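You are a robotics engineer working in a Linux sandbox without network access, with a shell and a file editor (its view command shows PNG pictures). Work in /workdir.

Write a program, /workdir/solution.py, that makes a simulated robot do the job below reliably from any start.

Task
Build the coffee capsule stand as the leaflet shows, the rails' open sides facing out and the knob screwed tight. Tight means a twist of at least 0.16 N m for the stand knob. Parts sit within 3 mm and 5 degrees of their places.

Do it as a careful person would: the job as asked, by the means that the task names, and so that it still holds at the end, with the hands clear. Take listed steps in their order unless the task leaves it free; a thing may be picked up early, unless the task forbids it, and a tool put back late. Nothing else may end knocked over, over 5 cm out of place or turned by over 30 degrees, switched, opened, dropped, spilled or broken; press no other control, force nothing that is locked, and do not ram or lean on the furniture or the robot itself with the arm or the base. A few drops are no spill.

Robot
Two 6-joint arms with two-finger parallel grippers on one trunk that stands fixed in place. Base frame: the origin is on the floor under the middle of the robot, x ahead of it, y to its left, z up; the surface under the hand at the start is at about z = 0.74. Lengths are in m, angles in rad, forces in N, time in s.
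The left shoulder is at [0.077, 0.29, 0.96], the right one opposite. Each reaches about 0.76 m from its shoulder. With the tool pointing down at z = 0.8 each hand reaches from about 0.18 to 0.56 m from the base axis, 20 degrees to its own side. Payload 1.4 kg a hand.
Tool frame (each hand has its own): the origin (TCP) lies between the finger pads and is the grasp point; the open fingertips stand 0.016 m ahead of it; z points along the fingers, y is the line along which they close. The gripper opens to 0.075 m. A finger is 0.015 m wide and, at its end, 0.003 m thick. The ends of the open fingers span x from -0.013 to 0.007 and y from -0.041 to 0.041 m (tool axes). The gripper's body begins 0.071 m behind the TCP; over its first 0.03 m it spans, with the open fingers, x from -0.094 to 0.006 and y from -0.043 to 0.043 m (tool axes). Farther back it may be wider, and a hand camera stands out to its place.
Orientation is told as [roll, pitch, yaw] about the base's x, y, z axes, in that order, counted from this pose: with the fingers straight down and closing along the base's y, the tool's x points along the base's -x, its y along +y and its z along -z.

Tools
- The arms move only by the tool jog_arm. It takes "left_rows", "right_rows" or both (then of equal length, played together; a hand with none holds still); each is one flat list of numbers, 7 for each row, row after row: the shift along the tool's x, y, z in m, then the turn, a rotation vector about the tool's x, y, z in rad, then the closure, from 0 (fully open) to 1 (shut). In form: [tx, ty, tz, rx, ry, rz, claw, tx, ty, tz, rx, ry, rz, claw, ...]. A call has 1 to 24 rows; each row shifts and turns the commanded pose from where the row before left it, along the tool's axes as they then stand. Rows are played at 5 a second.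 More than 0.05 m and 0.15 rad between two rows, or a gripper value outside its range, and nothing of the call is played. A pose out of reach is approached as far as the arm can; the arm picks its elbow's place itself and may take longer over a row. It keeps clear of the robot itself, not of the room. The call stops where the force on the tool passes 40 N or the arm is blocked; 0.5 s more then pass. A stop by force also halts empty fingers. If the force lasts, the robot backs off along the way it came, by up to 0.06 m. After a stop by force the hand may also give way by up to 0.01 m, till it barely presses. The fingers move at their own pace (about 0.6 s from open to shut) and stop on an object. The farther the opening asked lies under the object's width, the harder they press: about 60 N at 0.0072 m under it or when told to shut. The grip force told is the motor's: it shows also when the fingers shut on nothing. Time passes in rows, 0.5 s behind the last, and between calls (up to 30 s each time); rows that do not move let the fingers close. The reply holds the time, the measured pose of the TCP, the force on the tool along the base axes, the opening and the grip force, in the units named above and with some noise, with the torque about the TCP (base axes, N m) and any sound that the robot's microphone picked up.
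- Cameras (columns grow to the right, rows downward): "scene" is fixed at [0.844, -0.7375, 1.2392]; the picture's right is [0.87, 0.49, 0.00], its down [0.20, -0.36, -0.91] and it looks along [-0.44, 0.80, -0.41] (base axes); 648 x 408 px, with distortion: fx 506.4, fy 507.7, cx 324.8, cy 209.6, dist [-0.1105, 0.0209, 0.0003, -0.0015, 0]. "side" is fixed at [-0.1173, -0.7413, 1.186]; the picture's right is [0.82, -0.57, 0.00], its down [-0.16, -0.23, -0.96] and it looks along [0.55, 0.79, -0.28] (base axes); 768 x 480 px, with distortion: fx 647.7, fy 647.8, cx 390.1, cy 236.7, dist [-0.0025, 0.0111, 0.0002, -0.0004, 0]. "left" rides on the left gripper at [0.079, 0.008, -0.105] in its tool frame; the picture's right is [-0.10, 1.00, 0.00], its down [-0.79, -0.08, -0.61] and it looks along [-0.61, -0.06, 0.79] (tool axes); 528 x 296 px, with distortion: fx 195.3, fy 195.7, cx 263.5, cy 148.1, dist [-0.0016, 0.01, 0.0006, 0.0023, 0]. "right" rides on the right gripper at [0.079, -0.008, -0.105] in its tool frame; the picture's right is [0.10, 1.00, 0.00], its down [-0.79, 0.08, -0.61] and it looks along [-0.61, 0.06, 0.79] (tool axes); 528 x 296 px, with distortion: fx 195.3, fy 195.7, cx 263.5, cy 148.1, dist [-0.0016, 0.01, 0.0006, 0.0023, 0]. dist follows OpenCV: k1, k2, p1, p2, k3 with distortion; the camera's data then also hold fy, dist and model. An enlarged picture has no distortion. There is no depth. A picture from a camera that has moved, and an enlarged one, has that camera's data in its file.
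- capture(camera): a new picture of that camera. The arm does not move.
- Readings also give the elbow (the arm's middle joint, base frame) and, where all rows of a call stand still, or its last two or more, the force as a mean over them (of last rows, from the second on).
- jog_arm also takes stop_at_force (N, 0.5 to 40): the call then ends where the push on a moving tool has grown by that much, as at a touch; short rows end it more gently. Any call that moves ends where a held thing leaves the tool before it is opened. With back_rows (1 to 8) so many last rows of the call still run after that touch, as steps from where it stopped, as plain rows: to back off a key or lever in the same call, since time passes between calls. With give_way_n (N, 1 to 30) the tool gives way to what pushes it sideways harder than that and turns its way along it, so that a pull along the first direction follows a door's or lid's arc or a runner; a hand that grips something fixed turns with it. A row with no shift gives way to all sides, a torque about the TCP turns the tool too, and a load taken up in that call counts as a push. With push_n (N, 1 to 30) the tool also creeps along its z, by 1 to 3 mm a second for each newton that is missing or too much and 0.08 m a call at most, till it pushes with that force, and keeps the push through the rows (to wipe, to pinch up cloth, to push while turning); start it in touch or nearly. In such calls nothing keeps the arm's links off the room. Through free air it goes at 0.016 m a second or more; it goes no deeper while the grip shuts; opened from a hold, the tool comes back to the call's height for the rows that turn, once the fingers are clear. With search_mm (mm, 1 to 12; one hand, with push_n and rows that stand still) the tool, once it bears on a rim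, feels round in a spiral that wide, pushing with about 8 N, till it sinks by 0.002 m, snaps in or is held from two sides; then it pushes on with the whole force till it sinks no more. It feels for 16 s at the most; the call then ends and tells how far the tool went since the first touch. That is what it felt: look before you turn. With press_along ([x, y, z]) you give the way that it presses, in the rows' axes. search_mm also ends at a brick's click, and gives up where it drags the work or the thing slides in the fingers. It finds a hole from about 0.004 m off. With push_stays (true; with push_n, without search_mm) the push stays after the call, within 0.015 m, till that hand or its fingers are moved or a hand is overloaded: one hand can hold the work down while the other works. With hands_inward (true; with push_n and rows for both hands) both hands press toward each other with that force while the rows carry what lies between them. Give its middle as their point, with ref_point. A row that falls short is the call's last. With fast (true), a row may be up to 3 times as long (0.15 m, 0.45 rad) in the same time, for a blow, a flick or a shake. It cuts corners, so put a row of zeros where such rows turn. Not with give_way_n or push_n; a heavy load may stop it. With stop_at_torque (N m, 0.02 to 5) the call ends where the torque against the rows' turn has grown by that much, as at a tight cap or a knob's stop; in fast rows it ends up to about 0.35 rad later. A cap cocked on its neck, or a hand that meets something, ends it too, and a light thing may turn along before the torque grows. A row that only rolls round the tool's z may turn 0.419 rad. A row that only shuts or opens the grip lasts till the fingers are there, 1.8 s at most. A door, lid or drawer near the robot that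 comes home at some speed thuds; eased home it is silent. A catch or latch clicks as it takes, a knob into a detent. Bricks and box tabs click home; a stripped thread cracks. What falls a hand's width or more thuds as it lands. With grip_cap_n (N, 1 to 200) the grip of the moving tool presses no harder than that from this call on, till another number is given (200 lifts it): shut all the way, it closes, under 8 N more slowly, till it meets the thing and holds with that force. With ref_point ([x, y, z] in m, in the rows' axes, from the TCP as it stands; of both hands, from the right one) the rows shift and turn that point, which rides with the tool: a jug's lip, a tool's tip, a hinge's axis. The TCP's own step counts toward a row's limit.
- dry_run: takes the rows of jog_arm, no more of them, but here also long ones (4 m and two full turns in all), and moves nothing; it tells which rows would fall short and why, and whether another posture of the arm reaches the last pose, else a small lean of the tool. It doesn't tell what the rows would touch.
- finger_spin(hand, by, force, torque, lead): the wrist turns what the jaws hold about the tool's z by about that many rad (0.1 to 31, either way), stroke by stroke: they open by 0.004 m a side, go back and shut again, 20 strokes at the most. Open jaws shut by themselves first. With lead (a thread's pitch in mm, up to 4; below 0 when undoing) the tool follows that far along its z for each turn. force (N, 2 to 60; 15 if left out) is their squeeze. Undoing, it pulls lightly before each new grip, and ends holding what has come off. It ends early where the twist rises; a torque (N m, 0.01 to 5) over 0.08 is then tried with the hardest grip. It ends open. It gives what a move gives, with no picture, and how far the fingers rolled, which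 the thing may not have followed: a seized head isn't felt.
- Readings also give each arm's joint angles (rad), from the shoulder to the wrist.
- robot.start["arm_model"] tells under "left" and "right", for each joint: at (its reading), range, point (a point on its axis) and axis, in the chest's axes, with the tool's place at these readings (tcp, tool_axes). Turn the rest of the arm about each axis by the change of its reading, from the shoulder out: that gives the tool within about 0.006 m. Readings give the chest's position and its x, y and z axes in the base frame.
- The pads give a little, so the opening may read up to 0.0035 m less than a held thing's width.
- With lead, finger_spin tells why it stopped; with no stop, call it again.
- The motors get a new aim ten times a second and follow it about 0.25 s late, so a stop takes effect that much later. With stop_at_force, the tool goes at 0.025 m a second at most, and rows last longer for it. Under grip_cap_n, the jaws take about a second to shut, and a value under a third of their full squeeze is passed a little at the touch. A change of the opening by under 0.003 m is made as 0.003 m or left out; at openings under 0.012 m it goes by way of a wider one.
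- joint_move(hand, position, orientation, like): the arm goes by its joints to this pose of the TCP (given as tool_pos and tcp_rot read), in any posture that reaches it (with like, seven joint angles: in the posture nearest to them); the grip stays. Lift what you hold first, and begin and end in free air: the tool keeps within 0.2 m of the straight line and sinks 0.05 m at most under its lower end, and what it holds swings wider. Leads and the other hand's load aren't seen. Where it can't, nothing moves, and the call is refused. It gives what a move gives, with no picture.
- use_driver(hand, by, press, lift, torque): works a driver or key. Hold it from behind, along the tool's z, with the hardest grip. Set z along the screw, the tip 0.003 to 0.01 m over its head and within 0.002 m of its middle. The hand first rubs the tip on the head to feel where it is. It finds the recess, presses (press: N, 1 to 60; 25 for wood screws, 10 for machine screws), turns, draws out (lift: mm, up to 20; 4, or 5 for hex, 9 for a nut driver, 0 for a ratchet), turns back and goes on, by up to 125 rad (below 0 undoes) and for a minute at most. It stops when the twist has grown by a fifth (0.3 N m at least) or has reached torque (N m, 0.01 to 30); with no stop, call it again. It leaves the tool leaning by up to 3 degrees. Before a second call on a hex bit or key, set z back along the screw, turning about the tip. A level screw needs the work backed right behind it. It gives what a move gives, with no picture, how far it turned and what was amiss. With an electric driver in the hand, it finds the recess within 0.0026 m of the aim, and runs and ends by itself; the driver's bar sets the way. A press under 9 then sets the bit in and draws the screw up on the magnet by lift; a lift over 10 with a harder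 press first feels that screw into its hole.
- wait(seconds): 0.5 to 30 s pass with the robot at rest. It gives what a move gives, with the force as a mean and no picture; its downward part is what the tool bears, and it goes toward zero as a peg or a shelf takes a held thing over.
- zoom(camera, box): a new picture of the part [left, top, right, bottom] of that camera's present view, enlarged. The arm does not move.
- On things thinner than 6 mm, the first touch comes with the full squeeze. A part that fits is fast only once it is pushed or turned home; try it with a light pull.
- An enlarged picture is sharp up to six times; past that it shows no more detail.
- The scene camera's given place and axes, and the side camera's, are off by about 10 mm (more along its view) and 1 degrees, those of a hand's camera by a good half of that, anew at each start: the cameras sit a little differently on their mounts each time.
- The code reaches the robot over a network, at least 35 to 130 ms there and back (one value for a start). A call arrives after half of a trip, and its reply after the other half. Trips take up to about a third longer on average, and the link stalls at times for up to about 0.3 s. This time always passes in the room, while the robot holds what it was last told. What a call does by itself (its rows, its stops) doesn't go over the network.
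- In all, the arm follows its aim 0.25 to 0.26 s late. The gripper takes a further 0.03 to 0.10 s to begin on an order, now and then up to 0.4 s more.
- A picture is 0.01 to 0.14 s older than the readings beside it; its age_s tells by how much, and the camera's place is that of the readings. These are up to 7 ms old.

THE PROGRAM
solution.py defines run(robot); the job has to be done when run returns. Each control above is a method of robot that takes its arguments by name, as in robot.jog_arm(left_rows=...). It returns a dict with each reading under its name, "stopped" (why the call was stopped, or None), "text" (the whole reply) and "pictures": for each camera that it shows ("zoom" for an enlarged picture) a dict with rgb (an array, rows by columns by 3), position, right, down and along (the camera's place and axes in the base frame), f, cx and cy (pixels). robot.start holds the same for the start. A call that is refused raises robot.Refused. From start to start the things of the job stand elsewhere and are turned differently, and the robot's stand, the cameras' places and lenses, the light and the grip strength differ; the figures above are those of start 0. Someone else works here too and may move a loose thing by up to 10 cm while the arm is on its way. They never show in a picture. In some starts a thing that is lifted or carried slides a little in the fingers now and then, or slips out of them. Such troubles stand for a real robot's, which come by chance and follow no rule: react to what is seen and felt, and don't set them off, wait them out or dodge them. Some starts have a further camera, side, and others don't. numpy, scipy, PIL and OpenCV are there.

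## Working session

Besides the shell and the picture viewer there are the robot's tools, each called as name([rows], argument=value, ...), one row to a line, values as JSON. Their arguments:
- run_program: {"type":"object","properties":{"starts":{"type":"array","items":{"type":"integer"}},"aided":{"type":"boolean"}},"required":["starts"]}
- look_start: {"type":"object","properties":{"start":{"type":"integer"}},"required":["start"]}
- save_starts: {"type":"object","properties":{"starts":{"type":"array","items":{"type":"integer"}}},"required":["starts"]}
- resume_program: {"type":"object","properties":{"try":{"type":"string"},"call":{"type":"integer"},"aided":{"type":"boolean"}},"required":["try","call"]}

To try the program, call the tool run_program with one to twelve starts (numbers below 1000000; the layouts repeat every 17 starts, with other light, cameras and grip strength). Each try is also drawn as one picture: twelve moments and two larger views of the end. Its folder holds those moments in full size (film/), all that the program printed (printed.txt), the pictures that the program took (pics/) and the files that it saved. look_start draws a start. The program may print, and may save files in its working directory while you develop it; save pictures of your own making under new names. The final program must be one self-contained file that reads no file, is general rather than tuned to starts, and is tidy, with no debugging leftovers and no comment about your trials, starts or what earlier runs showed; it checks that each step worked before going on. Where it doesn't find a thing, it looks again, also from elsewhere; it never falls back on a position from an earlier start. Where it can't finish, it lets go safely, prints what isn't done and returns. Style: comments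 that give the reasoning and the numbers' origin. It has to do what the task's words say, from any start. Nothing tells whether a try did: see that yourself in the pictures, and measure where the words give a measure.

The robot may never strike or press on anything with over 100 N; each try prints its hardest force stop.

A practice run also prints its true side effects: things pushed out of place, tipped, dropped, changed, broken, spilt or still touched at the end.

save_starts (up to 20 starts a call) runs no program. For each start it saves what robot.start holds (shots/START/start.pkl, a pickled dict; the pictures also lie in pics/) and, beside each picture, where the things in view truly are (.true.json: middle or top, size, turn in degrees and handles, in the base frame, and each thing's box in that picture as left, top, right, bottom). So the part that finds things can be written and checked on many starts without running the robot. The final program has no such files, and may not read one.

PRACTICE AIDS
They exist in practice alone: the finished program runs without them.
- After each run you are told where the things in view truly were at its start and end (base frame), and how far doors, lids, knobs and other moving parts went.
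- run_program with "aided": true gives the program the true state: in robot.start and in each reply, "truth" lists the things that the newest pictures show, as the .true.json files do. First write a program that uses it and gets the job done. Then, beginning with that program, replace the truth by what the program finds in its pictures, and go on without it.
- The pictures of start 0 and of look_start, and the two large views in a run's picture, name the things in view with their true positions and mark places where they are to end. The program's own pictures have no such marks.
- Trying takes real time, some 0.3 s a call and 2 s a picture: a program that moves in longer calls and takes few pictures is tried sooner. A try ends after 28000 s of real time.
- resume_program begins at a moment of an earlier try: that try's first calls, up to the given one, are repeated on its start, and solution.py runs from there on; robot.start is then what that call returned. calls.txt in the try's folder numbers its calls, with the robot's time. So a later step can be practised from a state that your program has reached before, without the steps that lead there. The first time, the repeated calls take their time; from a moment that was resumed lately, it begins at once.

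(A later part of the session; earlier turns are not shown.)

```bash
cd /workdir; ls; ls runs | tail -20; wc -l dev/*.py; cat dev/h_job.py
```

```text
__pycache__
dev
dryall
lg
lg2
mont.py
peek.py
pics
rng
runs
shots
solution.py
start0
tools_truth.py
v
027_start106
027_start107
027_start108
027_start109
027_start110
027_start111
027_start112
028_start111
029_start111
029_start113
029_start114
029_start115
029_start116
029_start117
029_start118
029_start119
029_start120
029_start121
029_start122
029_start124
    90 dev/a_geom.py
   232 dev/b_shapes.py
   257 dev/c_vision.py
   288 dev/d_arm.py
   114 dev/dbg.py
    47 dev/drop.py
    90 dev/dry.py
    33 dev/drydrop.py
   245 dev/e_bench.py
     8 dev/ed.py
   223 dev/f_find.py
   457 dev/g_hands.py
   497 dev/h_job.py
    30 dev/k0.py
    17 dev/lint.py
    32 dev/rep.py
    17 dev/show.py
    61 dev/t1.py
    11 dev/t10.py
    23 dev/t11.py
    13 dev/t12.py
    18 dev/t13.py
    16 dev/t14.py
    11 dev/t15.py
     5 dev/t16.py
    14 dev/t17.py
    11 dev/t18.py
    63 dev/t2.py
    16 dev/t3.py
    45 dev/t4.py
    17 dev/t5.py
    11 dev/t6.py
    19 dev/t7.py
    40 dev/t8.py
     9 dev/t9.py
    39 dev/x1.py
    14 dev/x2.py
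    28 dev/x3.py
    25 dev/x4.py
    29 dev/xs.py
  3215 total


# ---------------------------------------------------------------------------
# The job, in the leaflet's order
# ---------------------------------------------------------------------------

RUNNING_GRIP = 18       # N; the knob slips in it at about 0.2 N m, which spares the thread
TIGHT = 0.16            # N m, from the task
ENOUGH = 1.4 * TIGHT    # as measured, which is uncertain by about 0.03 N m
UPRIGHT = 2 * DEG       # a rail that leans less than this drops back on its shoulders


def inward_lean(rail, slot):
    return np.arcsin(rail.pose[:3, 2] @ slot.pose[:3, 0])


class Job(Hands):
    def __init__(self, robot):
        super().__init__(robot)
        self.twist, self.at_hand = 0.0, None

    def seats(self, part):
        """Where the part may go. A rail's open side, its -x, faces away from the rod."""
        if part in self.rails:
            slots = [Body("slot", None, frame(R=R) @ frame([-SLOT_RADIUS, 0, PLATE + RAIL_HALF]), self.black)
                     for R in turned(0, 90)]
            return [s for s in slots if not any(r.seat and norm(r.place - s.place) < 0.02 for r in self.rails)]
        height = {self.ring: RING_SEAT, self.black: BLACK_SEAT, self.cream: CREAM_SEAT, self.knob: KNOB_START}[part]
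        if part is self.cream:
            return [Body("seat", None, upright(height * UP, bearing_of(self.black.local[:3, 0]) + k * np.pi / 2),
                         self.foot) for k in range(4)]
        return [Body("seat", None, frame(height * UP, R), self.foot) for R in turned(0, 30)]

    def sits_in(self, part, seat):
        """Within the task's 3 mm and 5 degrees, less a margin for the measurement.

        A rail may still lean toward the rod, till the cream disc is due.
        """
        miss = offset(seat.pose, part.pose)
        if part is self.knob:
            return self.on_rod(part) and (miss[2] < -1 * MM or tilt_of(part.pose) < 4.5 * DEG)
        if part in self.rails and not self.cream.seat:
            shoulders = apply(part.pose, -RAIL_HALF * UP) - apply(seat.pose, -RAIL_HALF * UP)
            return norm(shoulders) < 3.5 * MM and norm(miss[3:]) < 12 * DEG and inward_lean(part, seat) > -4 * DEG
        if self.on_rod(part):
            miss[:2] = 0
        if part in (self.ring, self.black):
            miss[3:] = tilt_of(part.pose), 0, 0
        return norm(miss[:3]) < 2.5 * MM and norm(miss[3:]) < 4.5 * DEG

    def build_in(self, part):
        """Counts the part as built in, if it is in one of its seats."""
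        part.seat = None
        seat = next((s for s in self.seats(part) if self.sits_in(part, s)), None)
        if seat:
            self.suppose(part, seat)
        else:
            part.put(part.pose)
        return seat is not None

    def suppose(self, part, seat):
        """Takes the part to be right in the seat, but for the play that it has there."""
        part.put(part.pose, seat.parent)
        part.seat = seat
        if part is self.knob:
            part.local = frame(part.local[2, 3] * UP)
        elif part not in self.rails:
            part.local = frame(seat.local[:3, 3], part.local[:3, :3])
        elif abs(inward_lean(part, seat)) < UPRIGHT:
            part.local = seat.local

    def inspect(self, arm, part=None):
        """From a hand's width off, checks the stand, its rails and the part that was just let go."""
        heading, height = arm.toward(self.foot.place), 0.235 if part is self.cream or self.cream.seat else 0.175
        views = [frame(self.foot.place - back * level(heading) + height * UP, attitude(heading, 18 * DEG))
                 for back in (0.1, 0.13, 0.16, 0.2)]
        self.travel(arm, next((T for T in views if arm.slack(T) > 0.015), views[-1]))
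        arm.grip(WIDE_OPEN)
        if part:
            part.seat = None
            self.suppose(part, min(self.seats(part), key=lambda s: norm(s.place - part.place)))
        if part is None or part in self.rails:
            self.sight_stand(arm)
        # Once the cream disc is known to be on, the rails are captive.
        checked = {r: spread(1, 0.5, 1, 2) for r in self.rails if r.seat and (part is self.cream or not self.cream.seat)}
        if part:
            checked[part] = spread(2 if part in self.rails else 0.2, 3, 2, 5)
        if checked:
            main = part or min(checked, key=lambda r: norm(r.place - arm.camera.place))
            closer = np.vstack([p.outline for p in (checked if main in self.rails else [main])])
            traces = self.sight(arm, main, checked[main], closer, self.looseness() | checked, least=-1)
            for p in checked:
                hidden = p is not part and sum(len(t.points) for t in traces if t.body is p) < 60
                if not (hidden or share_met(traces, p) > 0.55) or not self.build_in(p):
                    p.lose()
        for p in checked:
            if not p.seat:
                raise Trouble(f"the {p.name} is not in its seat")

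    def sight_stand(self, arm):
        # Loaded on one side, the black disc rocks by up to 3 degrees and takes the rails along.
        top, loose = self.top(), {p: 3 * doubt for p, doubt in self.looseness().items()}
        if top is self.black:
            with contextlib.suppress(Trouble):
                return self.sight(arm, top, loose[top], others=loose, least=0.85)
            self.find_turn(arm)
        try:
            return self.sight(arm, top, loose[top], others=loose, least=0.45)
        except Trouble:
            self.foot.lose()
            raise

    def find_turn(self, arm):
        """The carousel may have spun. The disc's outline repeats every 45 degrees, so the rails count too."""
        riders = [p for p in self.parts if p.rides_on(self.black)]
        view, scene, start, turns = arm.picture(self.foot.outline), self.scene(arm), self.black.local, []
        fine = np.arange(-3, 3.1, 1.5) * DEG
        for coarse in np.arange(-180, 180, 7.5) * DEG:
            self.black.local = upright((0, 0, 0), coarse) @ start
            support = sum(Trace(view, p, scene).support(view.edge_odds[3], np.array([self.spun(p.pose, a) for a in fine]))
                          for p in riders)
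            turns.append((support.max() - 0.02 * abs(coarse), coarse + fine[support.argmax()]))
        self.black.local = upright((0, 0, 0), max(turns)[1]) @ start

    def top(self):
        """What the stand is best told by."""
        return next((disc for disc in (self.cream, self.black) if disc.seat), self.foot)

    def find_stand(self):
        top = self.top()
        probe, local = Part(top.name, top.shape, top.colour, top.rests), frame() if top is self.foot else top.local
        probe.last_pose = (self.board.pose if self.foot.last_pose is None else self.foot.last_pose) @ local
        if not self.search(probe, self.busy, height=local[2, 3]):
            raise Hopeless("the stand is nowhere to be seen")
        self.foot.put(upright([*probe.place[:2], BOARD_Z], bearing_of((probe.pose @ inv(local))[:3, 0])))
        loose = self.looseness() | {self.foot: spread(3, 0.01, 0.01, 0.01)}
        self.sight(self.busy, top, loose[top], others=loose, least=0.45)

    def spun(self, T, angle):
        """T turned round the rod."""
        return upright(self.foot.place, angle) @ frame(-self.foot.place) @ T

    def arc(self, T, angle):
        return [self.spun(T, a) for a in np.linspace(0, angle, int(abs(angle) / 0.125) + 2)[1:]]

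    def turn_to_front(self, slot):
        """The turn after which the slot faces the right arm, which fetches the rails."""
        return wrap(self.right.toward(self.foot.place) - bearing_of(slot.pose[:3, 0]))

    def sweep(self, slot, slots):
        """How far to turn a rail in that slot, so that it and the next free slot flank the front."""
        behind = [wrap(self.turn_to_front(slot) - self.turn_to_front(s)) for s in slots if s is not slot]
        nearest = min(behind, key=lambda angle: abs(angle - 10 * DEG))
        return self.turn_to_front(slot) - np.sign(nearest) * 45 * DEG

    def turn_carousel(self, arm, angle):
        """The black disc runs on its bearing, so a rail in its slot serves as a crank."""
        arm.relax()
        arm.move(*self.arc(raised(arm.pose, -2 * MM), angle))
        self.black.local = upright((0, 0, 0), angle) @ self.black.local

    def bring_slot_round(self):
        """Takes a rail that is already in and turns a free slot toward the front by it."""
        wanted = min(map(self.turn_to_front, self.seats(self.rails[0])), key=abs, default=-45 * DEG)
        angles = np.copysign(np.clip(abs(wanted), 25 * DEG, np.array([90, 70, 45, 25]) * DEG), wanted)
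        cranks = [r for r in self.rails if r.seat]
        for angle, rail in itertools.product(dict.fromkeys([*angles, -angles[2]]), cranks):
            plan = self.plan(rail, [rail], 0, lambda start: self.arc(start.pose, angle))
            if plan:
                arm, hold, _ = plan
                self.grasp(arm, rail, hold)
                self.turn_carousel(arm, angle)
                self.let_go(arm)
                self.withdraw(arm)
                return self.inspect(arm, rail)
        raise Trouble("no free slot can be reached")

    def stand_up(self, rail):
        """The fingers go down astride the rod and open against the tabs of two opposite rails."""
        def astride(height):
            return frame(self.foot.place + height * UP - R @ PAD, R)

        options = []
        for arm, side, askew, lean in itertools.product(self.arms, (-90, 90), (-15, 0, 15), range(25, 56, 5)):
            R = attitude(bearing_of(rail.pose[:3, 0]) + (side + askew) * DEG, lean * DEG)
            options.append((self.strain(arm, astride(ROD_TOP + 0.025)) + abs(askew) / 15, arm, R))
        cost, arm, R = min(options, key=lambda option: option[0])
        if cost == np.inf:
            return self.bring_slot_round()
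        if arm is not self.busy:
            self.inspect(arm)       # from close by, too little of the board shows to place a hand
        arm.grip(40)
        self.travel(arm, astride(ROD_TOP + 0.02))
        for height in (ROD_TOP + 0.005, ROD_TOP - 0.012):
            loose = self.looseness()
            self.sight(arm, self.foot, loose[self.foot], others=loose, least=0.3)
            arm.settle(astride(height), across=1 * MM)
        # The fingertips are now just over the tabs. A light grip finds the rod and centres the hand.
        arm.grip(0, 8)
        if not 5 < arm.opening < 12:
            arm.grip(40)
            raise Trouble("the rod is not between the fingers")
        arm.relax()
        arm.grip(17)        # 3.5 mm off the rod, and as much off a leaning rail
        between_tabs = raised(arm.pose, astride(CREAM_SEAT + 6 * MM)[2, 3] - arm.pose[2, 3])
        arm.shift(offset(arm.pose, between_tabs))
        arm.settle(between_tabs, across=1.5 * MM)
        if offset(arm.pose, between_tabs)[2] < -4 * MM:
            raise Trouble("the fingers do not get between the rails")
        arm.relax()
        for gap in (40, 63):        # the backs of the fingers end 1 mm short of upright rails
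            arm.grip(gap, 10)
        self.withdraw(arm)
        self.inspect(arm)

    def mount(self, part):
        """One try at getting the part from where it lies into its seat."""
        part.last_pose = part.pose
        goals, depth = self.seats(part), TAB
        if part in (self.ring, self.black):
            # These two are on the rod once they are past its shoulder, 10 mm under its top.
            for goal in goals:
                goal.local[2, 3] = ROD_TOP - 0.018
        if part not in self.rails:
            depth = ROD_TOP - goals[0].local[2, 3]
        rise = depth + 0.02
        sweeping = (part in self.rails and len(goals) > 1
                    and self.plan(part, goals, rise, lambda slot: self.arc(slot.pose, self.sweep(slot, goals))))
        plan = sweeping or self.plan(part, goals, rise)
        if not plan:
            return self.make_reachable(part)
        arm, hold, goal = plan
        self.grasp(arm, part, hold)
        self.carry(arm, raised(goal.pose, rise))
        if part is self.knob:
            self.start_thread(arm, goal, depth)
            return self.screw(arm)
        sag = self.insert(arm, goal, depth)
        if sweeping:
            self.turn_carousel(arm, self.sweep(goal, goals))
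        if part in (self.ring, self.black):
            self.slide_down(arm, sag)
        else:
            self.let_go(arm)
        self.withdraw(arm)
        self.inspect(arm, part)

    def slide_down(self, arm, sag):
        """Leads the part down till the rod nears the gripper's body, 73 mm behind the pads.

        From there the rod guides it to its seat.
        """
        part = arm.load
        height = ROD_TOP - part.grip[2] - min(0.07 / np.cos(lean_of(arm.pose)), 0.1)
        yaw = bearing_of(part.pose[:3, 0])
        while height < ROD_TOP - 0.02:
            goal = upright(self.foot.place + height * UP, yaw)
            T = goal @ inv(part.local)
            if arm.slack(T) > 0.005 and self.clearance(arm, T, [part, self.foot], part.width + TAKE_GAP) > 6 * MM:
                self.lower(arm, goal, sag, 0.012)
                break
            height += 0.005
        self.let_go(arm, TAKE_GAP)
        part.put(upright(part.place, yaw))

    def ready(self, part):
        """Tells if the part is a rail that can be taken from a holder."""
        return part in self.rails and self.in_holder(part.pose) and bool(self.picks(part, self.working_holds(part)))

    def make_reachable(self, part):
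        """No one hold serves both ends, so either the part or its seat has to be moved first."""
        part.failures += 1
        if self.ready(part):
            return self.bring_slot_round()
        picks = self.makeshift_picks(part)
        if not picks:
            return self.shove(part)
        _, arm, hold = picks[0]
        self.grasp(arm, part, hold)
        self.put_aside(arm)
        if tilt_of(part.pose) > 5 * DEG:
            part.lose()

    # -- the knob --

    def knob_grip(self, heading, lean):
        return frame([*self.foot.place[:2], self.knob.place[2]]) @ hold_on(self.knob, heading, lean)

    def stroke_for(self, arm):
        """(half the stroke, lean): the widest turn about the rod that the leaning hand can make.

        An upright hand, which finger_spin would need, seldom reaches the top of the rod.
        """
        middle = arm.toward(self.foot.place)
        away = [self.knob, self.foot, self.cream, self.other(arm).hand, self.other(arm).wrist]
        for half, lean in itertools.product(np.arange(55, 14, -5) * DEG, np.array([35, 40, 45, 50]) * DEG):
            ends = [self.knob_grip(middle + k * half, lean) for k in (-1, 0, 1)]
            if all(arm.slack(T) > 0.02 and self.clearance(arm, T, away) > 0.008 for T in ends):
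                return half, lean
        return 0, 0

    def twist_read(self, arm):
        """The torque against a clockwise turn, with the wrist's own friction in it."""
        return float(arm.value("torque")[2])

    def sight_knob(self, arm):
        self.sight(arm, self.knob, spread(0.2, 1, 0.5, 0.01), others=self.looseness())

    def leave_knob(self, arm):
        self.let_go(arm, 12)
        self.knob.put(frame([*self.foot.place[:2], self.knob.place[2]]), self.foot)

    def start_thread(self, arm, goal, depth):
        """Sets the knob on the stud and turns it in the same grip, till it withstands a light pull."""
        for _ in range(3):
            self.insert(arm, goal, depth)
            T = frame([*self.foot.place[:2], self.knob.place[2]], goal.pose[:3, :3]) @ inv(self.knob.local)
            way = [T, *itertools.takewhile(lambda T: arm.slack(T) > 0.01, self.arc(T, -60 * DEG))]
            arm.move(*[arm.linkage.pressing(T, 1.5) for T in way])
            arm.move(arm.linkage.pressing(way[-1], -2.5))
            caught = self.knob.place[2] < BOARD_Z + ROD_TOP + 1 * MM
            if caught:
                self.leave_knob(arm)
                return self.rise(arm)
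            arm.move(raised(T, 0.015))
        raise Trouble("the knob's thread does not catch")

    def screw(self, arm):
        """Runs the knob down stroke by stroke, about six turns of a 1 mm thread, then tightens it."""
        arm = max(self.arms, key=lambda a: (self.stroke_for(a)[0], -self.stroke_for(a)[1], a is arm))
        (half, lean), middle = self.stroke_for(arm), arm.toward(self.foot.place)
        if not half:
            raise Trouble("no hand can turn the knob")
        arm.grip(self.knob.width + 12)
        self.travel(arm, raised(self.knob_grip(middle, lean), 0.025))
        # A look at both ends of the stroke, so that the hand circles the rod without pulling at it.
        for turn, height in ((0, 0.025), (0, 0), (-half, 0)):
            arm.move(*self.arc(raised(self.knob_grip(middle, lean), height), turn), speed=0.06)
            self.sight_knob(arm)
        heights, running, seated = [], [0.0], False
        while len(heights) < 14 or heights[-14] - heights[-1] > 0.7 * MM:
            # Toward the stroke's ends the stretched arm's friction swamps the twist, so the
            # tightening is done in the middle.
            start = middle + (15 * DEG if seated else half)
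            arm.move(*self.arc(self.knob_grip(heading_of(arm.pose), lean), wrap(start - heading_of(arm.pose))))
            self.sight_knob(arm)
            heights.append(self.knob.local[2, 3])
            arm.settle(self.knob_grip(start, lean), across=1 * MM)
            self.close_on(arm, self.knob, RUNNING_GRIP)
            if seated:
                self.twist, seated = self.tighten(arm, np.clip(np.median(running), 0.05, 0.1)), False
            else:
                way = self.arc(self.knob_grip(start, lean), -2 * half)
                seated = self.run_down(arm, way, heights[-1] < KNOB_SEAT + 1.2 * MM, running)
            self.leave_knob(arm)
            if self.twist > ENOUGH:
                self.withdraw(arm)
                return self.inspect(arm, self.knob)
        raise Trouble("the knob does not run down its thread")

    def run_down(self, arm, way, near_seat, running):
        """One stroke; tells if the knob met its seat. The torques read on the way are added to running.

        Near the seat the stroke goes in pieces, to end soon after the twist has risen.
        """
        for piece in np.array_split(way, min(8, len(way)) if near_seat else 1):
            arm.move(*[arm.linkage.pressing(T, 0.7) for T in piece], rest=2)
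            if near_seat and self.twist_read(arm) > 0.14:
                return True
            running.append(self.twist_read(arm))
        return False

    def tighten(self, arm, friction):
        """Winds the soft wrist up a little at a time, to well over the twist asked for. Returns that twist.

        The hand presses down meanwhile, or the foot would turn on the mat at about 0.3 N m.
        friction is what the torque read while the knob ran free. One reading scatters by
        0.06 N m, so the mean of four counts.
        """
        arm.relax()
        arm.grip(0, 55)
        T, twists, most, wanted = arm.pose, [0.0] * 4, 0.0, 1.75 * TIGHT
        last_heading = heading_of(T) - 40 * DEG
        while len(twists) < 36 and most < wanted and wrap(heading_of(T) - last_heading) > 0:
            T = self.arc(T, -np.clip(wanted + 0.08 - twists[-1], 0, 0.36) / Linkage.STIFFNESS[-1])[-1]
            arm.move(arm.linkage.pressing(T, 4), speed=0.04, rest=3)
            twists.append(self.twist_read(arm) - friction)
            most = max(most, np.mean(twists[-4:]))
        arm.relax()
        arm.grip(0, RUNNING_GRIP)
        return most

    # -- the whole --

    def to_do(self):
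        return [p for p in self.parts[1:] if not p.seat or (p is self.knob and self.twist < ENOUGH)]

    def next_part(self):
        """The rails may go in any order. One that has fallen is easier to get once the others are
        gone, so it waits, unless it lies against the stand.
        """
        def delay(rail):
            if rail.known and self.in_holder(rail.pose):
                return 0 if self.ready(rail) else 3
            if rail.known and self.makeshift_picks(rail):
                return np.sign(norm((rail.outline - self.foot.place)[:, :2]).min() - 0.07)
            return 3

        part = self.to_do()[0]
        if part in self.rails:
            return min((r for r in self.rails if not r.seat), key=lambda r: delay(r) + r.failures // 2)
        return part

    def advance(self):
        """Finds what is lost, then goes at the next part that is not yet built in."""
        if not self.foot.known:
            self.find_stand()
        # Large things first: once known, their hubs and rims can't be taken for the small ones.
        for lost in sorted(self.parts, key=lambda p: -p.shape.radius):
            if not lost.known:
                near_stand = lost.last_pose is not None and norm((lost.last_pose[:3, 3] - self.foot.place)[:2]) < 0.06
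                likely = [lost.last_pose, *(seat.pose for seat in self.seats(lost)[:4])]
                self.search(lost, self.busy, likely if near_stand else ())
        part = self.at_hand = self.next_part()
        if not part.known:
            raise Hopeless(f"the {part.name} is nowhere to be seen")
        leaning = [rail for rail in self.rails if part is self.cream and inward_lean(rail, rail.seat) > UPRIGHT]
        if leaning:
            self.stand_up(leaning[0])
        elif not self.build_in(part):
            self.mount(part)
        elif part is self.knob:
            part.seat = None
            self.screw(self.busy)

    def empty(self, arm):
        """What is well down the rod, or on its thread, is let go there; all else is put aside."""
        part = arm.load
        depth = {self.ring: 0.015, self.black: 0.015, self.knob: 0.002}.get(part, np.inf)
        if arm.holding and not (self.on_rod(part) and part.place[2] < BOARD_Z + ROD_TOP - depth):
            with contextlib.suppress(Trouble):
                self.put_aside(arm)
            if arm.holding:
                try:
                    self.lay_down(arm)
                except Trouble:
                    self.lower(arm, raised(part.pose, -0.25), arm.lead, 0.01)
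        if arm.holding:
            self.let_go(arm)
            self.withdraw(arm)
        if part:
            part.lose()
            arm.load = None
        self.withdraw(arm)

    def recover(self):
        """Empties the hand, checks the stand and forgets the part, so that it is looked for afresh."""
        self.empty(self.busy)
        if self.at_hand in self.to_do():
            self.at_hand.failures += 1
            self.at_hand.lose()
        if self.foot.known:
            self.inspect(self.busy)

    def build(self):
        self.find_board()
        troubled = False
        for _ in range(45):
            try:
                if troubled:
                    self.recover()
                    troubled = False
                if not self.to_do():
                    return
                self.advance()
            except Trouble as trouble:
                print(f"Trying again: {trouble}.")
                troubled = True
        raise Trouble("too many tries have failed")

    def hands_off(self):
        with contextlib.suppress(Trouble):
            if self.busy.load:
                self.empty(self.busy)
        for arm in self.arms:
            with contextlib.suppress(Trouble):
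                self.park(arm)


def run(robot):
    job = Job(robot)
    try:
        job.build()
        print(f"The stand is built; the knob took {job.twist:.2f} N m.")
    except (Trouble, Hopeless) as trouble:
        print(f"Stopped, as {trouble}. Not done: " + ", ".join(p.name for p in job.to_do()))
    job.hands_off()
```

```bash
cd /workdir; cat dev/a_geom.py dev/b_shapes.py dev/c_vision.py
```

```text
"""Builds the coffee capsule stand: bearing, black disc, four rails, cream disc and knob.

The fits leave about 0.5 mm, while the arms' readings are off by millimetres and degrees. So all
is measured with the hand cameras, by fitting models of the parts to the pictures: the hand
against the board, each part where it lies, and the part in the fingers together with its seat.
Each part is looked at again once it is in. After any mishap the hand is emptied, the stand is
checked, and the part is looked for afresh.

Lengths are in m and angles in rad unless said otherwise; a pose is a 4 x 4 matrix.
"""

import contextlib
import functools
import heapq
import itertools

import cv2
import numpy as np
from numpy.linalg import inv
from scipy.optimize import least_squares
from scipy.spatial import ConvexHull, KDTree
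from scipy.spatial.transform import Rotation

MM = 0.001
DEG = np.pi / 180
UP = np.array([0.0, 0.0, 1.0])


# ---------------------------------------------------------------------------
# Rigid motions
# ---------------------------------------------------------------------------

def rot(vector):
    return cv2.Rodrigues(np.asarray(vector, float))[0]


def rotvec(R):
    return Rotation.from_matrix(R).as_rotvec()


def frame(place=(0, 0, 0), R=np.eye(3)):
    T = np.eye(4)
    T[:3, :3], T[:3, 3] = R, place
    return T


def upright(place, yaw=0.0):
    return frame(place, rot([0, 0, yaw]))


def apply(T, points):
    return np.asarray(points, float) @ T[:3, :3].T + T[:3, 3]


def nudged(T, step):
    """T shifted by step[:3] and turned about its own origin by step[3:], in outer axes."""
    return frame(T[:3, 3] + step[:3], rot(step[3:]) @ T[:3, :3])


def offset(A, B):
    """The step that nudges A to B."""
    return np.r_[B[:3, 3] - A[:3, 3], rotvec(B[:3, :3] @ A[:3, :3].T)]


def raised(T, height):
    return frame(height * UP) @ T


def norm(v):
    return np.linalg.norm(v, axis=-1)


def unit(v):
    return v / np.maximum(norm(v), 1e-12)[..., None]


def wrap(angle, period=2 * np.pi):
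    return (angle + period / 2) % period - period / 2


def bearing_of(v):
    return np.arctan2(v[1], v[0])


def level(angle):
    return np.array([np.cos(angle), np.sin(angle), 0.0])


def tilt_of(T):
    return np.arccos(np.clip(T[2, 2], -1, 1))


# ---------------------------------------------------------------------------
# Shapes: what the parts look like, in mm, measured in enlarged pictures
# ---------------------------------------------------------------------------

class Shape:
    """Edges that show in a picture, and convex solids that hide what is behind them."""

    def __init__(self, spacing=0.7, channels=(1, 1, 1)):
        self.spacing, self.channels = spacing * MM, np.array(channels, np.float32)
        self.points, self.tangents = np.zeros((0, 3)), np.zeros((0, 3))
        self.labels = np.zeros(0, int)
        self.barrels, self.crests, self.solids = [], [], []

    def _edge(self, points, tangents):
        self.labels = np.r_[self.labels, np.full(len(points), self.labels.max(initial=-1) + 1)]
        self.points = np.vstack([self.points, points])
        self.tangents = np.vstack([self.tangents, np.broadcast_to(tangents, points.shape)])

    def line(self, *corners):
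        for a, b in itertools.pairwise(np.array(corners, float) * MM):
            n = max(2, int(norm(b - a) / self.spacing))
            self._edge(a + np.outer((np.arange(n) + 1) / (n + 1), b - a), unit(b - a))

    def loop(self, outline, z):
        self.line(*[(x, y, z) for x, y in [*outline, outline[0]]])

    def circle(self, radius, z):
        a = np.linspace(0, 2 * np.pi, int(2 * np.pi * radius * MM / self.spacing), endpoint=False)
        self._edge(np.c_[radius * np.cos(a), radius * np.sin(a), z + 0 * a] * MM,
                   np.c_[-np.sin(a), np.cos(a), 0 * a])

    def barrel(self, radius, z0, z1):
        """A round flank: its outline depends on where it is seen from."""
        self.barrels.append((radius * MM, np.arange((z0 + 0.5) * MM, z1 * MM, self.spacing)))

    def crest(self, radius, z):
        """A blunt rim: only its far side shows, against the background, and not from above."""
        self.crests.append((radius * MM, z * MM))

    def solid(self, corners):
        corners = np.array(corners, float) * MM
        planes = np.unique(ConvexHull(corners).equations.round(7), axis=0)
        self.solids.append((planes, corners))

    def block(self, outline, z0, z1):
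        self.solid([(x, y, z) for x, y in outline for z in (z0, z1)])

    def prism(self, outline, z0, z1):
        self.block(outline, z0, z1)
        self.loop(outline, z0)
        self.loop(outline, z1)
        for x, y in outline:
            self.line((x, y, z0), (x, y, z1))

    def edges_from(self, eye):
        points, tangents, labels = [self.points], [self.tangents], [self.labels]
        for (radius, z), side in itertools.product(self.barrels, (-1, 1)):
            if norm(eye[:2]) > 1.2 * radius:
                a = bearing_of(eye) + side * np.arccos(radius / norm(eye[:2]))
                points.append(radius * level(a) + np.outer(z, UP))
                tangents.append(np.tile(UP, (len(z), 1)))
                labels.append(np.full(len(z), 500 + len(labels)))
        for radius, z in self.crests if abs(eye[2]) < 1.2 * norm(eye[:2]) else ():
            a = bearing_of(-eye) + np.arange(-1, 1, self.spacing / radius)
            points.append(np.c_[radius * np.cos(a), radius * np.sin(a), z + 0 * a])
            tangents.append(np.c_[-np.sin(a), np.cos(a), 0 * a])
            labels.append(np.full(len(a), 500 + len(labels)))
        return np.vstack(points), np.vstack(tangents), np.concatenate(labels)

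    def hides(self, eye, points, skin):
        """Which sight lines pass through a solid that is grown by skin."""
        hidden = np.zeros(len(points), bool)
        rays = points - eye
        aims = unit(rays)
        for planes, corners in self.solids:
            middle = corners.mean(0)
            near = norm(np.cross(aims, middle - eye)) < norm(corners - middle).max() + abs(skin)
            near &= ~hidden
            if near.any():
                height = planes[:, :3] @ eye + planes[:, 3] - skin
                rate = rays[near] @ planes[:, :3].T + 1e-13
                t = -height / rate
                enters = np.where(rate < 0, t, 0).max(1)
                leaves = np.where(rate > 0, t, 1).min(1)
                hidden[near] = np.maximum(enters, 0) < np.minimum(leaves, 1)
        return hidden

    def distance(self, points):
        """A lower bound of the distance to the solids; below 0 inside."""
        return np.min([(points @ p[:, :3].T + p[:, 3]).max(-1) for p, _ in self.solids], axis=0)

    def cloud(self):
        """Points about 9 mm apart all over the solids, so that the 10 mm rod can't slip through."""
        cloud = []
        for _, corners in self.solids:
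            for a, b, c in corners[ConvexHull(corners).simplices]:
                n = int(norm(np.array([a - b, b - c, c - a])).max() / 0.007) + 1
                i, j = np.tril_indices(n + 1)
                cloud.append(a + np.outer((i - j) / n, b - a) + np.outer(j / n, c - a))
        cloud = np.vstack([corners for _, corners in self.solids] + cloud)
        return cloud[np.unique((cloud / 0.009).round(), axis=0, return_index=True)[1]]

    def radius(self):
        return max(norm(corners).max() for _, corners in self.solids)


def oblong(x0, x1, y0, y1):
    return [(x0, y0), (x1, y0), (x1, y1), (x0, y1)]


def polygon(radius, sides=20):
    a = (np.arange(sides) + 0.5) * 2 * np.pi / sides
    return list(zip(radius * np.cos(a), radius * np.sin(a)))


MAT = (-186, 126, -346, 346)        # the green mat's edges, from the rod


def mat_shape():
    # In red alone the wooden rim looks like the table, so that one sharp edge is left.
    s = Shape(2, channels=(1.7, 0, 0))
    s.loop(oblong(*MAT), 0)
    return s


def foot_shape():
    s = Shape()
    for radius, z in ((60, 2), (60, 12), (5, 16), (5, 176.2), (2, 186.3)):
        s.circle(radius, z)
    s.barrel(5, 16, 176)
    s.block(polygon(60, 32), 0, 12)
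    s.block(polygon(5, 12), 12, 176.2)
    s.block(polygon(3, 8), 176, 185.3)
    return s


def holder_shape():
    s = Shape(1)
    s.prism(oblong(-13.9, 13.9, -29.9, 29.9), 0, 11.8)
    return s


def rail_shape():
    """Origin: midway between the tabs. The open side faces -x."""
    s = Shape()
    half = 57.5
    section = [(3.9, 25.9), (-7.4, 25.9), (-7.4, 19.6), (-4.5, 19.6), (-4.5, 23), (0, 23)]
    section += [(x, -y) for x, y in reversed(section)]
    wide, narrow = oblong(-4, 4, -14, 14), oblong(-2.25, 2.25, -12.25, 12.25)
    s.block(oblong(0, 3.9, -25.9, 25.9), -half, half)
    for side in (-1, 1):
        s.block(oblong(-7.4, 3.9, 19.6 * side, 25.9 * side), -half, half)
        for x, y in section[:3]:
            s.line((x, y * side, -half), (x, y * side, half))
        s.loop(section, half * side)
        s.prism(wide, half * side, 64.6 * side)
        s.loop(narrow, 67.6 * side)
        s.solid([(*c, 64.6 * side) for c in wide] + [(*c, 67.6 * side) for c in narrow])
    return s


def disc_shape():
    """Origin: the middle of the underside. The slots lie across +-x and +-y."""
    s = Shape()
    s.prism(polygon(62 / np.cos(np.pi / 8), 8), 0, 10.8)
    for k in range(4):
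        turn = rot([0, 0, k * np.pi / 2])[:2, :2]
        s.loop([turn @ c for c in oblong(35.5, 44.5, -14.5, 14.5)], 10.8)
    for radius, z in ((15, 10.8), (15, 24.9), (5.4, 24.9)):
        s.circle(radius, z)
    s.barrel(15, 10.8, 24.9)
    s.block(polygon(15), 10, 24.9)
    return s


def ring_shape():
    s = Shape(0.4)
    for radius, z in ((16, 0), (16, 3.1), (16, 5.9), (16, 9), (5.4, 9)):
        s.circle(radius, z)
    s.block(polygon(16), 0, 9)
    return s


def knob_shape():
    s = Shape(0.4)
    s.circle(14, 0)
    s.circle(14, 17.9)
    s.barrel(14.2, 0, 17.9)
    s.crest(9, 21.95)
    s.solid([(*c, z) for r, z in ((14, 0), (14, 17.9), (9, 21.95)) for c in polygon(r)])
    return s


@functools.cache
def hand_shape(opening):
    """In the tool's frame. The outline of the fingers serves to find the camera's mount."""
    s = Shape(0.5)
    for side in (-1, 1):
        def at(x, thickness, z):
            return x, side * (opening / 2 + thickness), z
        s.line(at(6.5, 2.55, 15), at(6.5, 7.45, -11.8), at(6.5, 15, -30))
        s.line(at(-6.85, 0.1, 15), at(-22.8, 0.3, -4), at(-39.6, 1.6, -24))
        s.line(at(5.5, 0.1, 16), at(-5, 0.1, 16))
        s.line(at(6, 0.2, 15.8), at(6, 1.7, 15.8))
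        sections = [(-6, 2.4, 16), (-30, 7.5, -12), (-70, 26, -50), (-94, 28, -58)]
        for pair in itertools.pairwise(sections):
            s.solid([at(x, t, z) for back, thickness, z in pair for x in (back, 6.5) for t in (0, thickness)])
    s.block(oblong(-95, 7, -opening / 2 - 30, opening / 2 + 30), -71, -52)
    s.block(oblong(-95, 7, -45, 45), -102, -57)
    return s


def wrist_shape():
    """In the tool's frame: the wrist, the camera's bar and the camera."""
    s = Shape()
    s.block([(x - 44, y) for x, y in polygon(34, 8)], -200, -100)
    s.block(oblong(-20, 85, -12, 12), -128, -110)
    s.block(oblong(70, 108, -23, 23), -135, -96)
    return s


@functools.cache
def link_shapes():
    """The forearm's lower half, and the link after it with its motor. Each ends at z = 0."""
    forearm, knuckle = Shape(), Shape()
    forearm.block(polygon(38, 8), -120, 30)
    knuckle.block(oblong(-95, -25, -32, 32), -60, 32)
    return forearm, knuckle


# ---------------------------------------------------------------------------
# Seeing: poses are found by laying the shapes' edges on the pictures' edges
# ---------------------------------------------------------------------------

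class Body:
    """A shape at a pose, which may ride on another body."""

    def __init__(self, name, shape, local=None, parent=None, skin=-0.1 * MM):
        self.name, self.shape, self.local, self.parent, self.skin = name, shape, local, parent, skin

    @property
    def pose(self):
        return self.local if self.parent is None else self.parent.pose @ self.local

    @property
    def place(self):
        return self.pose[:3, 3]

    @property
    def known(self):
        return self.local is not None and (self.parent is None or self.parent.known)

    def put(self, pose, parent=None):
        self.parent = parent
        self.local = pose if parent is None else inv(parent.pose) @ pose

    def rides_on(self, other):
        return self is other or (self.parent is not None and self.parent.rides_on(other))


class View:
    """An undistorted picture, and the camera (a Body) that took it."""

    def __init__(self, picture, camera):
        self.camera, self.rgb = camera, picture["rgb"]
        self.f, self.centre = picture["f"], np.array([picture["cx"], picture["cy"]]) - 0.5
        self.size, self.covers = np.array(self.rgb.shape[1::-1]), []

    def freeze(self, hand):
        """Keeps the view valid when the hand that bears the camera moves on."""
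        self.camera = Body("camera", None, self.camera.pose)
        self.covers = [Body("hand", hand.shape, hand.pose, skin=hand.skin)]

    def tones(self):
        # The root evens out the contrast of edges on dark and on bright parts.
        return cv2.GaussianBlur(16 * np.sqrt(self.rgb.astype(np.float32) + 6), (0, 0), 0.7)

    def project(self, points):
        c = apply(inv(self.camera.pose), points)
        return self.centre + self.f * c[..., :2] / np.maximum(c[..., 2:], 1e-4)

    def inside(self, pixels, margin=2):
        return ((pixels >= margin) & (pixels <= self.size - 1 - margin)).all(-1)

    def rays(self, pixels):
        """Directions in the camera's axes."""
        xy = (np.asarray(pixels, float) - self.centre) / self.f
        return np.concatenate([xy, np.ones_like(xy[..., :1])], axis=-1)

    def uncovered(self, bodies):
        """An image that is 0 on the bodies and right beside them, and 1 elsewhere."""
        image = np.ones(self.rgb.shape[:2], np.float32)
        for body in bodies:
            for _, corners in body.shape.solids:
                points = apply(body.pose, corners)
                if apply(inv(self.camera.pose), points)[:, 2].min() > 0.01:
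                    hull = cv2.convexHull(self.project(points).astype(np.int32))
                    cv2.polylines(cv2.fillConvexPoly(image, hull, 0), [hull], True, 0, 7)
        return image

    def edge_maps(self, covering=(), explained=()):
        """For each of 8 directions, how clear (0 to 1) an edge runs within a pixel of each place.

        Left out is all that the covering bodies take up, and the edges of explained traces.
        """
        gx, gy = (cv2.Sobel(self.tones, cv2.CV_32F, *d, scale=1 / 8) for d in ((1, 0), (0, 1)))
        xx, xy, yy = ((a * b).sum(-1) for a, b in ((gx, gx), (gx, gy), (gy, gy)))
        strength = np.hypot(xx - yy, 2 * xy)
        clear = strength / (cv2.dilate(strength, np.ones((3, 3))) + 12 + 4 * np.median(strength))
        clear *= self.uncovered(covering)
        turn = np.arctan2(2 * xy, xx - yy) - np.arange(8)[:, None, None] * np.pi / 4
        maps = np.array([cv2.dilate(m, np.ones((3, 3))) for m in clear * np.maximum(np.cos(turn), 0) ** 3])
        for trace in explained:
            trace.project()
            for k, (u, v) in zip(trace.directions(), trace.pixels.round().astype(int)):
                maps[np.arange(k - 1, k + 2) % 8, v - 3:v + 4, u - 3:u + 4] = 0
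        maps[:, [0, -1]] = maps[:, :, [0, -1]] = 0
        return maps.astype(np.float32)

    def edge_odds(self):
        """Edge maps for several allowances (px), less what a hit by chance would earn thereabouts."""
        maps, odds = self.edge_maps(), {}
        for allowance in (1, 2, 3, 5):
            wide = [cv2.dilate(m, np.ones((2 * allowance - 1,) * 2)) for m in maps]
            odds[allowance] = np.array([cv2.blur(m, (3, 3)) - 0.7 * cv2.blur(m, (41, 41)) for m in wide])
        return odds

    def hidden(self, points, bodies):
        hidden = np.zeros(len(points), bool)
        for body in [*bodies, *self.covers]:
            back, rest = inv(body.pose), ~hidden
            hidden[rest] = body.shape.hides(apply(back, self.camera.place),
                                            apply(back, points[rest]), body.skin)
        return hidden

    def shows(self, points, bodies):
        """Nearly all of the points are in the frame, and the bodies hide less than half."""
        return self.inside(self.project(points)).mean() > 0.8 and self.hidden(points, bodies).mean() < 0.45


def sample(image, pixels):
    flat = pixels.reshape(-1, 2).astype(np.float32)
    grid = np.resize(flat, (len(flat) // 1024 + 1, 1024, 2))    # remap limits each side's length
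    values = cv2.remap(image, grid, None, cv2.INTER_LINEAR, borderMode=cv2.BORDER_REPLICATE)
    return values.reshape(-1, *image.shape[2:])[:len(flat)].reshape(pixels.shape[:-1] + image.shape[2:])


class Trace:
    """The edges of one body that one view should show, thinned to a point every few pixels."""

    def __init__(self, view, body, scene, every=4):
        self.view, self.body = view, body
        points, tangents, labels = body.shape.edges_from(apply(inv(body.pose), view.camera.place))
        world = apply(body.pose, points)
        pixels = view.project(world)
        keep = np.flatnonzero(view.inside(pixels, 4))
        cells = (pixels[keep] // every).astype(int) @ [1, 1000] + labels[keep] * 1000000
        keep = keep[np.sort(np.unique(cells, return_index=True)[1])]
        keep = keep[~view.hidden(world[keep], scene)]
        self.points, self.tangents, self.labels = points[keep], tangents[keep], labels[keep]

    def project(self):
        T = self.body.pose
        self.world = apply(T, self.points)
        self.pixels = self.view.project(self.world)
        self.along = unit(self.view.project(apply(T, self.points + 1e-4 * self.tangents)) - self.pixels)
        self.across = self.along[:, ::-1] * [1, -1]

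    def importance(self):
        """Short edges count nearly like long ones, or a rail that slid along itself would pass."""
        _, edge, lengths = np.unique(self.labels, return_inverse=True, return_counts=True)
        return np.minimum(1, 12 / lengths[edge]) ** 0.75

    def directions(self):
        return (np.arctan2(self.across[:, 1], self.across[:, 0]) * 8 / np.pi).round().astype(int) % 8

    def support(self, maps, poses):
        """How well the edge maps bear the trace out, for each of many poses of the body."""
        if len(self.points) < 12:
            return np.zeros(len(poses))
        self.project()
        weights = np.cumsum(self.importance())
        some = np.unique(np.searchsorted(weights, np.linspace(0, weights[-1], 80)))
        seen = np.float32(inv(self.view.camera.pose) @ poses).transpose(1, 0, 2)
        x, y, z = seen[:3] @ np.float32(np.c_[self.points[some], np.ones(len(some))].T)
        scale = self.view.f / np.maximum(z, 1e-3)
        u, v = (np.clip(c * scale + (middle + 0.5), 0, size - 1).astype(int)
                for c, middle, size in zip((x, y), self.view.centre, self.view.size))
        return maps[self.directions()[some], v, u].mean(1)

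    def match(self, reach):
        """For each point, the most likely picture edge within reach (px) across it."""
        self.project()
        step = max(0.5, reach / 16)
        s = np.arange(-int(reach / step) - 3, int(reach / step) + 4) * step
        line = self.pixels[:, None] + s[:, None] * self.across[:, None]
        profile = sum(sample(self.view.tones, line + k * self.along[:, None]) for k in (-1.5, 0, 1.5)) / 3
        slope = norm((profile[:, 2:] - profile[:, :-2]) * self.body.shape.channels) / (2 * step)
        before, here, after, s = slope[:, :-2], slope[:, 1:-1], slope[:, 2:], s[2:-2]
        peak = (here >= before) & (here > after) & (here > 2.5)
        merit = peak * here / (here + 10) * np.exp(-(s / reach) ** 2)
        at = np.arange(len(merit)), merit.argmax(1)
        bend = np.minimum(before[at] - 2 * here[at] + after[at], -1e-6)
        self.miss = s[at[1]] + step * np.clip(0.5 * (before[at] - after[at]) / bend, -0.5, 0.5)
        self.found = self.pixels + self.miss[:, None] * self.across
        self.weight = peak[at] * here[at] ** 2 / (here[at] ** 2 + 36)

    def gradient(self):
        """How many pixels each point moves across its edge for a metre along each base axis."""
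        camera = self.view.camera.pose
        c = apply(inv(camera), self.world)
        g = np.c_[self.across, -(self.across * c[:, :2]).sum(1) / c[:, 2]] * self.view.f / c[:, 2:]
        return g @ camera[:3, :3].T

    def hits(self):
        return (np.abs(self.miss) < 1.3) & (self.weight > 0.2)

    def variety(self):
        """0 if the edges met are all parallel, as they are on any stripes; at most 0.5."""
        weights = self.importance() * self.hits()
        return np.linalg.eigvalsh((self.across.T * weights) @ self.across)[0] / weights.sum()


def fit(views, bodies, scene, free, reaches):
    """Moves the free bodies till the edges of `bodies` lie on those in the views.

    free maps a body to (expected pose, spread): six standard deviations of a step from that
    pose, in its parent's axes. Returns the traces, which tell how well the edges were met.
    """
    order = list(free)
    stiffness = np.concatenate([np.asarray(free[b][1], float) ** -2 for b in order])
    for k, reach in enumerate(reaches):
        if k % 2 == 0:
            traces = [Trace(v, b, scene) for v in views for b in bodies]
            traces = [t for t in traces if len(t.points) > 2]
        for t in traces:
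            t.match(reach)
        for _ in range(3):
            H = np.diag(stiffness)
            pull = stiffness * np.concatenate([offset(b.local, free[b][0]) for b in order])
            for t in traces:
                t.project()
                t.miss = ((t.found - t.pixels) * t.across).sum(1)
                g, J = t.gradient(), np.zeros((len(t.miss), len(pull)))
                for i, b in enumerate(order):
                    sign = t.body.rides_on(b) - t.view.camera.rides_on(b)
                    if sign:
                        axes = sign * (np.eye(3) if b.parent is None else b.parent.pose[:3, :3])
                        J[:, 6 * i:6 * i + 6] = np.c_[g @ axes, np.cross(t.world - b.place, g) @ axes]
                w = t.weight / (1 + (t.miss / (0.45 * reach)) ** 2) ** 2
                H += J.T @ (w[:, None] * J)
                pull += J.T @ (w * t.miss)
            for b, step in zip(order, np.linalg.solve(H, pull).reshape(-1, 6)):
                b.local = nudged(b.local, step)
    return traces


def seek(views, part, scene, doubt):
    """Moves the part to its likeliest pose within some times doubt, a spread as in fit.

    fit alone may settle on the wrong one of several parallel edges. Here poses are drawn at
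    random and the best of them are bred on, with ever less allowance for a miss.
    """
    rng, traces = np.random.default_rng(0), [Trace(view, part, scene) for view in views]
    pivot = part.pose @ inv(part.local) @ frame(apply(part.local, part.grip))
    draws = rng.standard_normal((6000, 6)) * rng.choice([0.3, 1, 2, 3], (6000, 1))
    for allowance in (5, 3, 2, 1, 1):
        moves = np.tile(np.eye(4), (len(draws), 1, 1))
        moves[:, :3, 3] = draws[:, :3] * doubt[:3]
        moves[:, :3, :3] = Rotation.from_rotvec(draws[:, 3:] * doubt[3:]).as_matrix()
        poses = pivot @ moves @ (inv(pivot) @ part.pose)
        # Log odds: neighbouring edge points are not independent, and the prior has long tails.
        odds = sum(min(t.importance().sum() / 2, 80) * t.support(t.view.edge_odds[allowance], poses) for t in traces)
        best = np.argsort(5 * np.log1p((draws ** 2).sum(1) / 4) - odds)[:50]
        scatter = 0.1 * allowance * np.linspace(0, 1.5, 40)[:, None, None]
        draws = (draws[best] + scatter * rng.standard_normal((40, 50, 6))).reshape(-1, 6)
    part.put(poses[best[0]], part.parent)


def share_met(traces, body=None):
    """The share of the traced edges, or of one body's, that the pictures show."""
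    traces = [t for t in traces if body in (None, t.body)]
    return sum(t.importance() @ t.hits() for t in traces) / max(10, sum(t.importance().sum() for t in traces))
```

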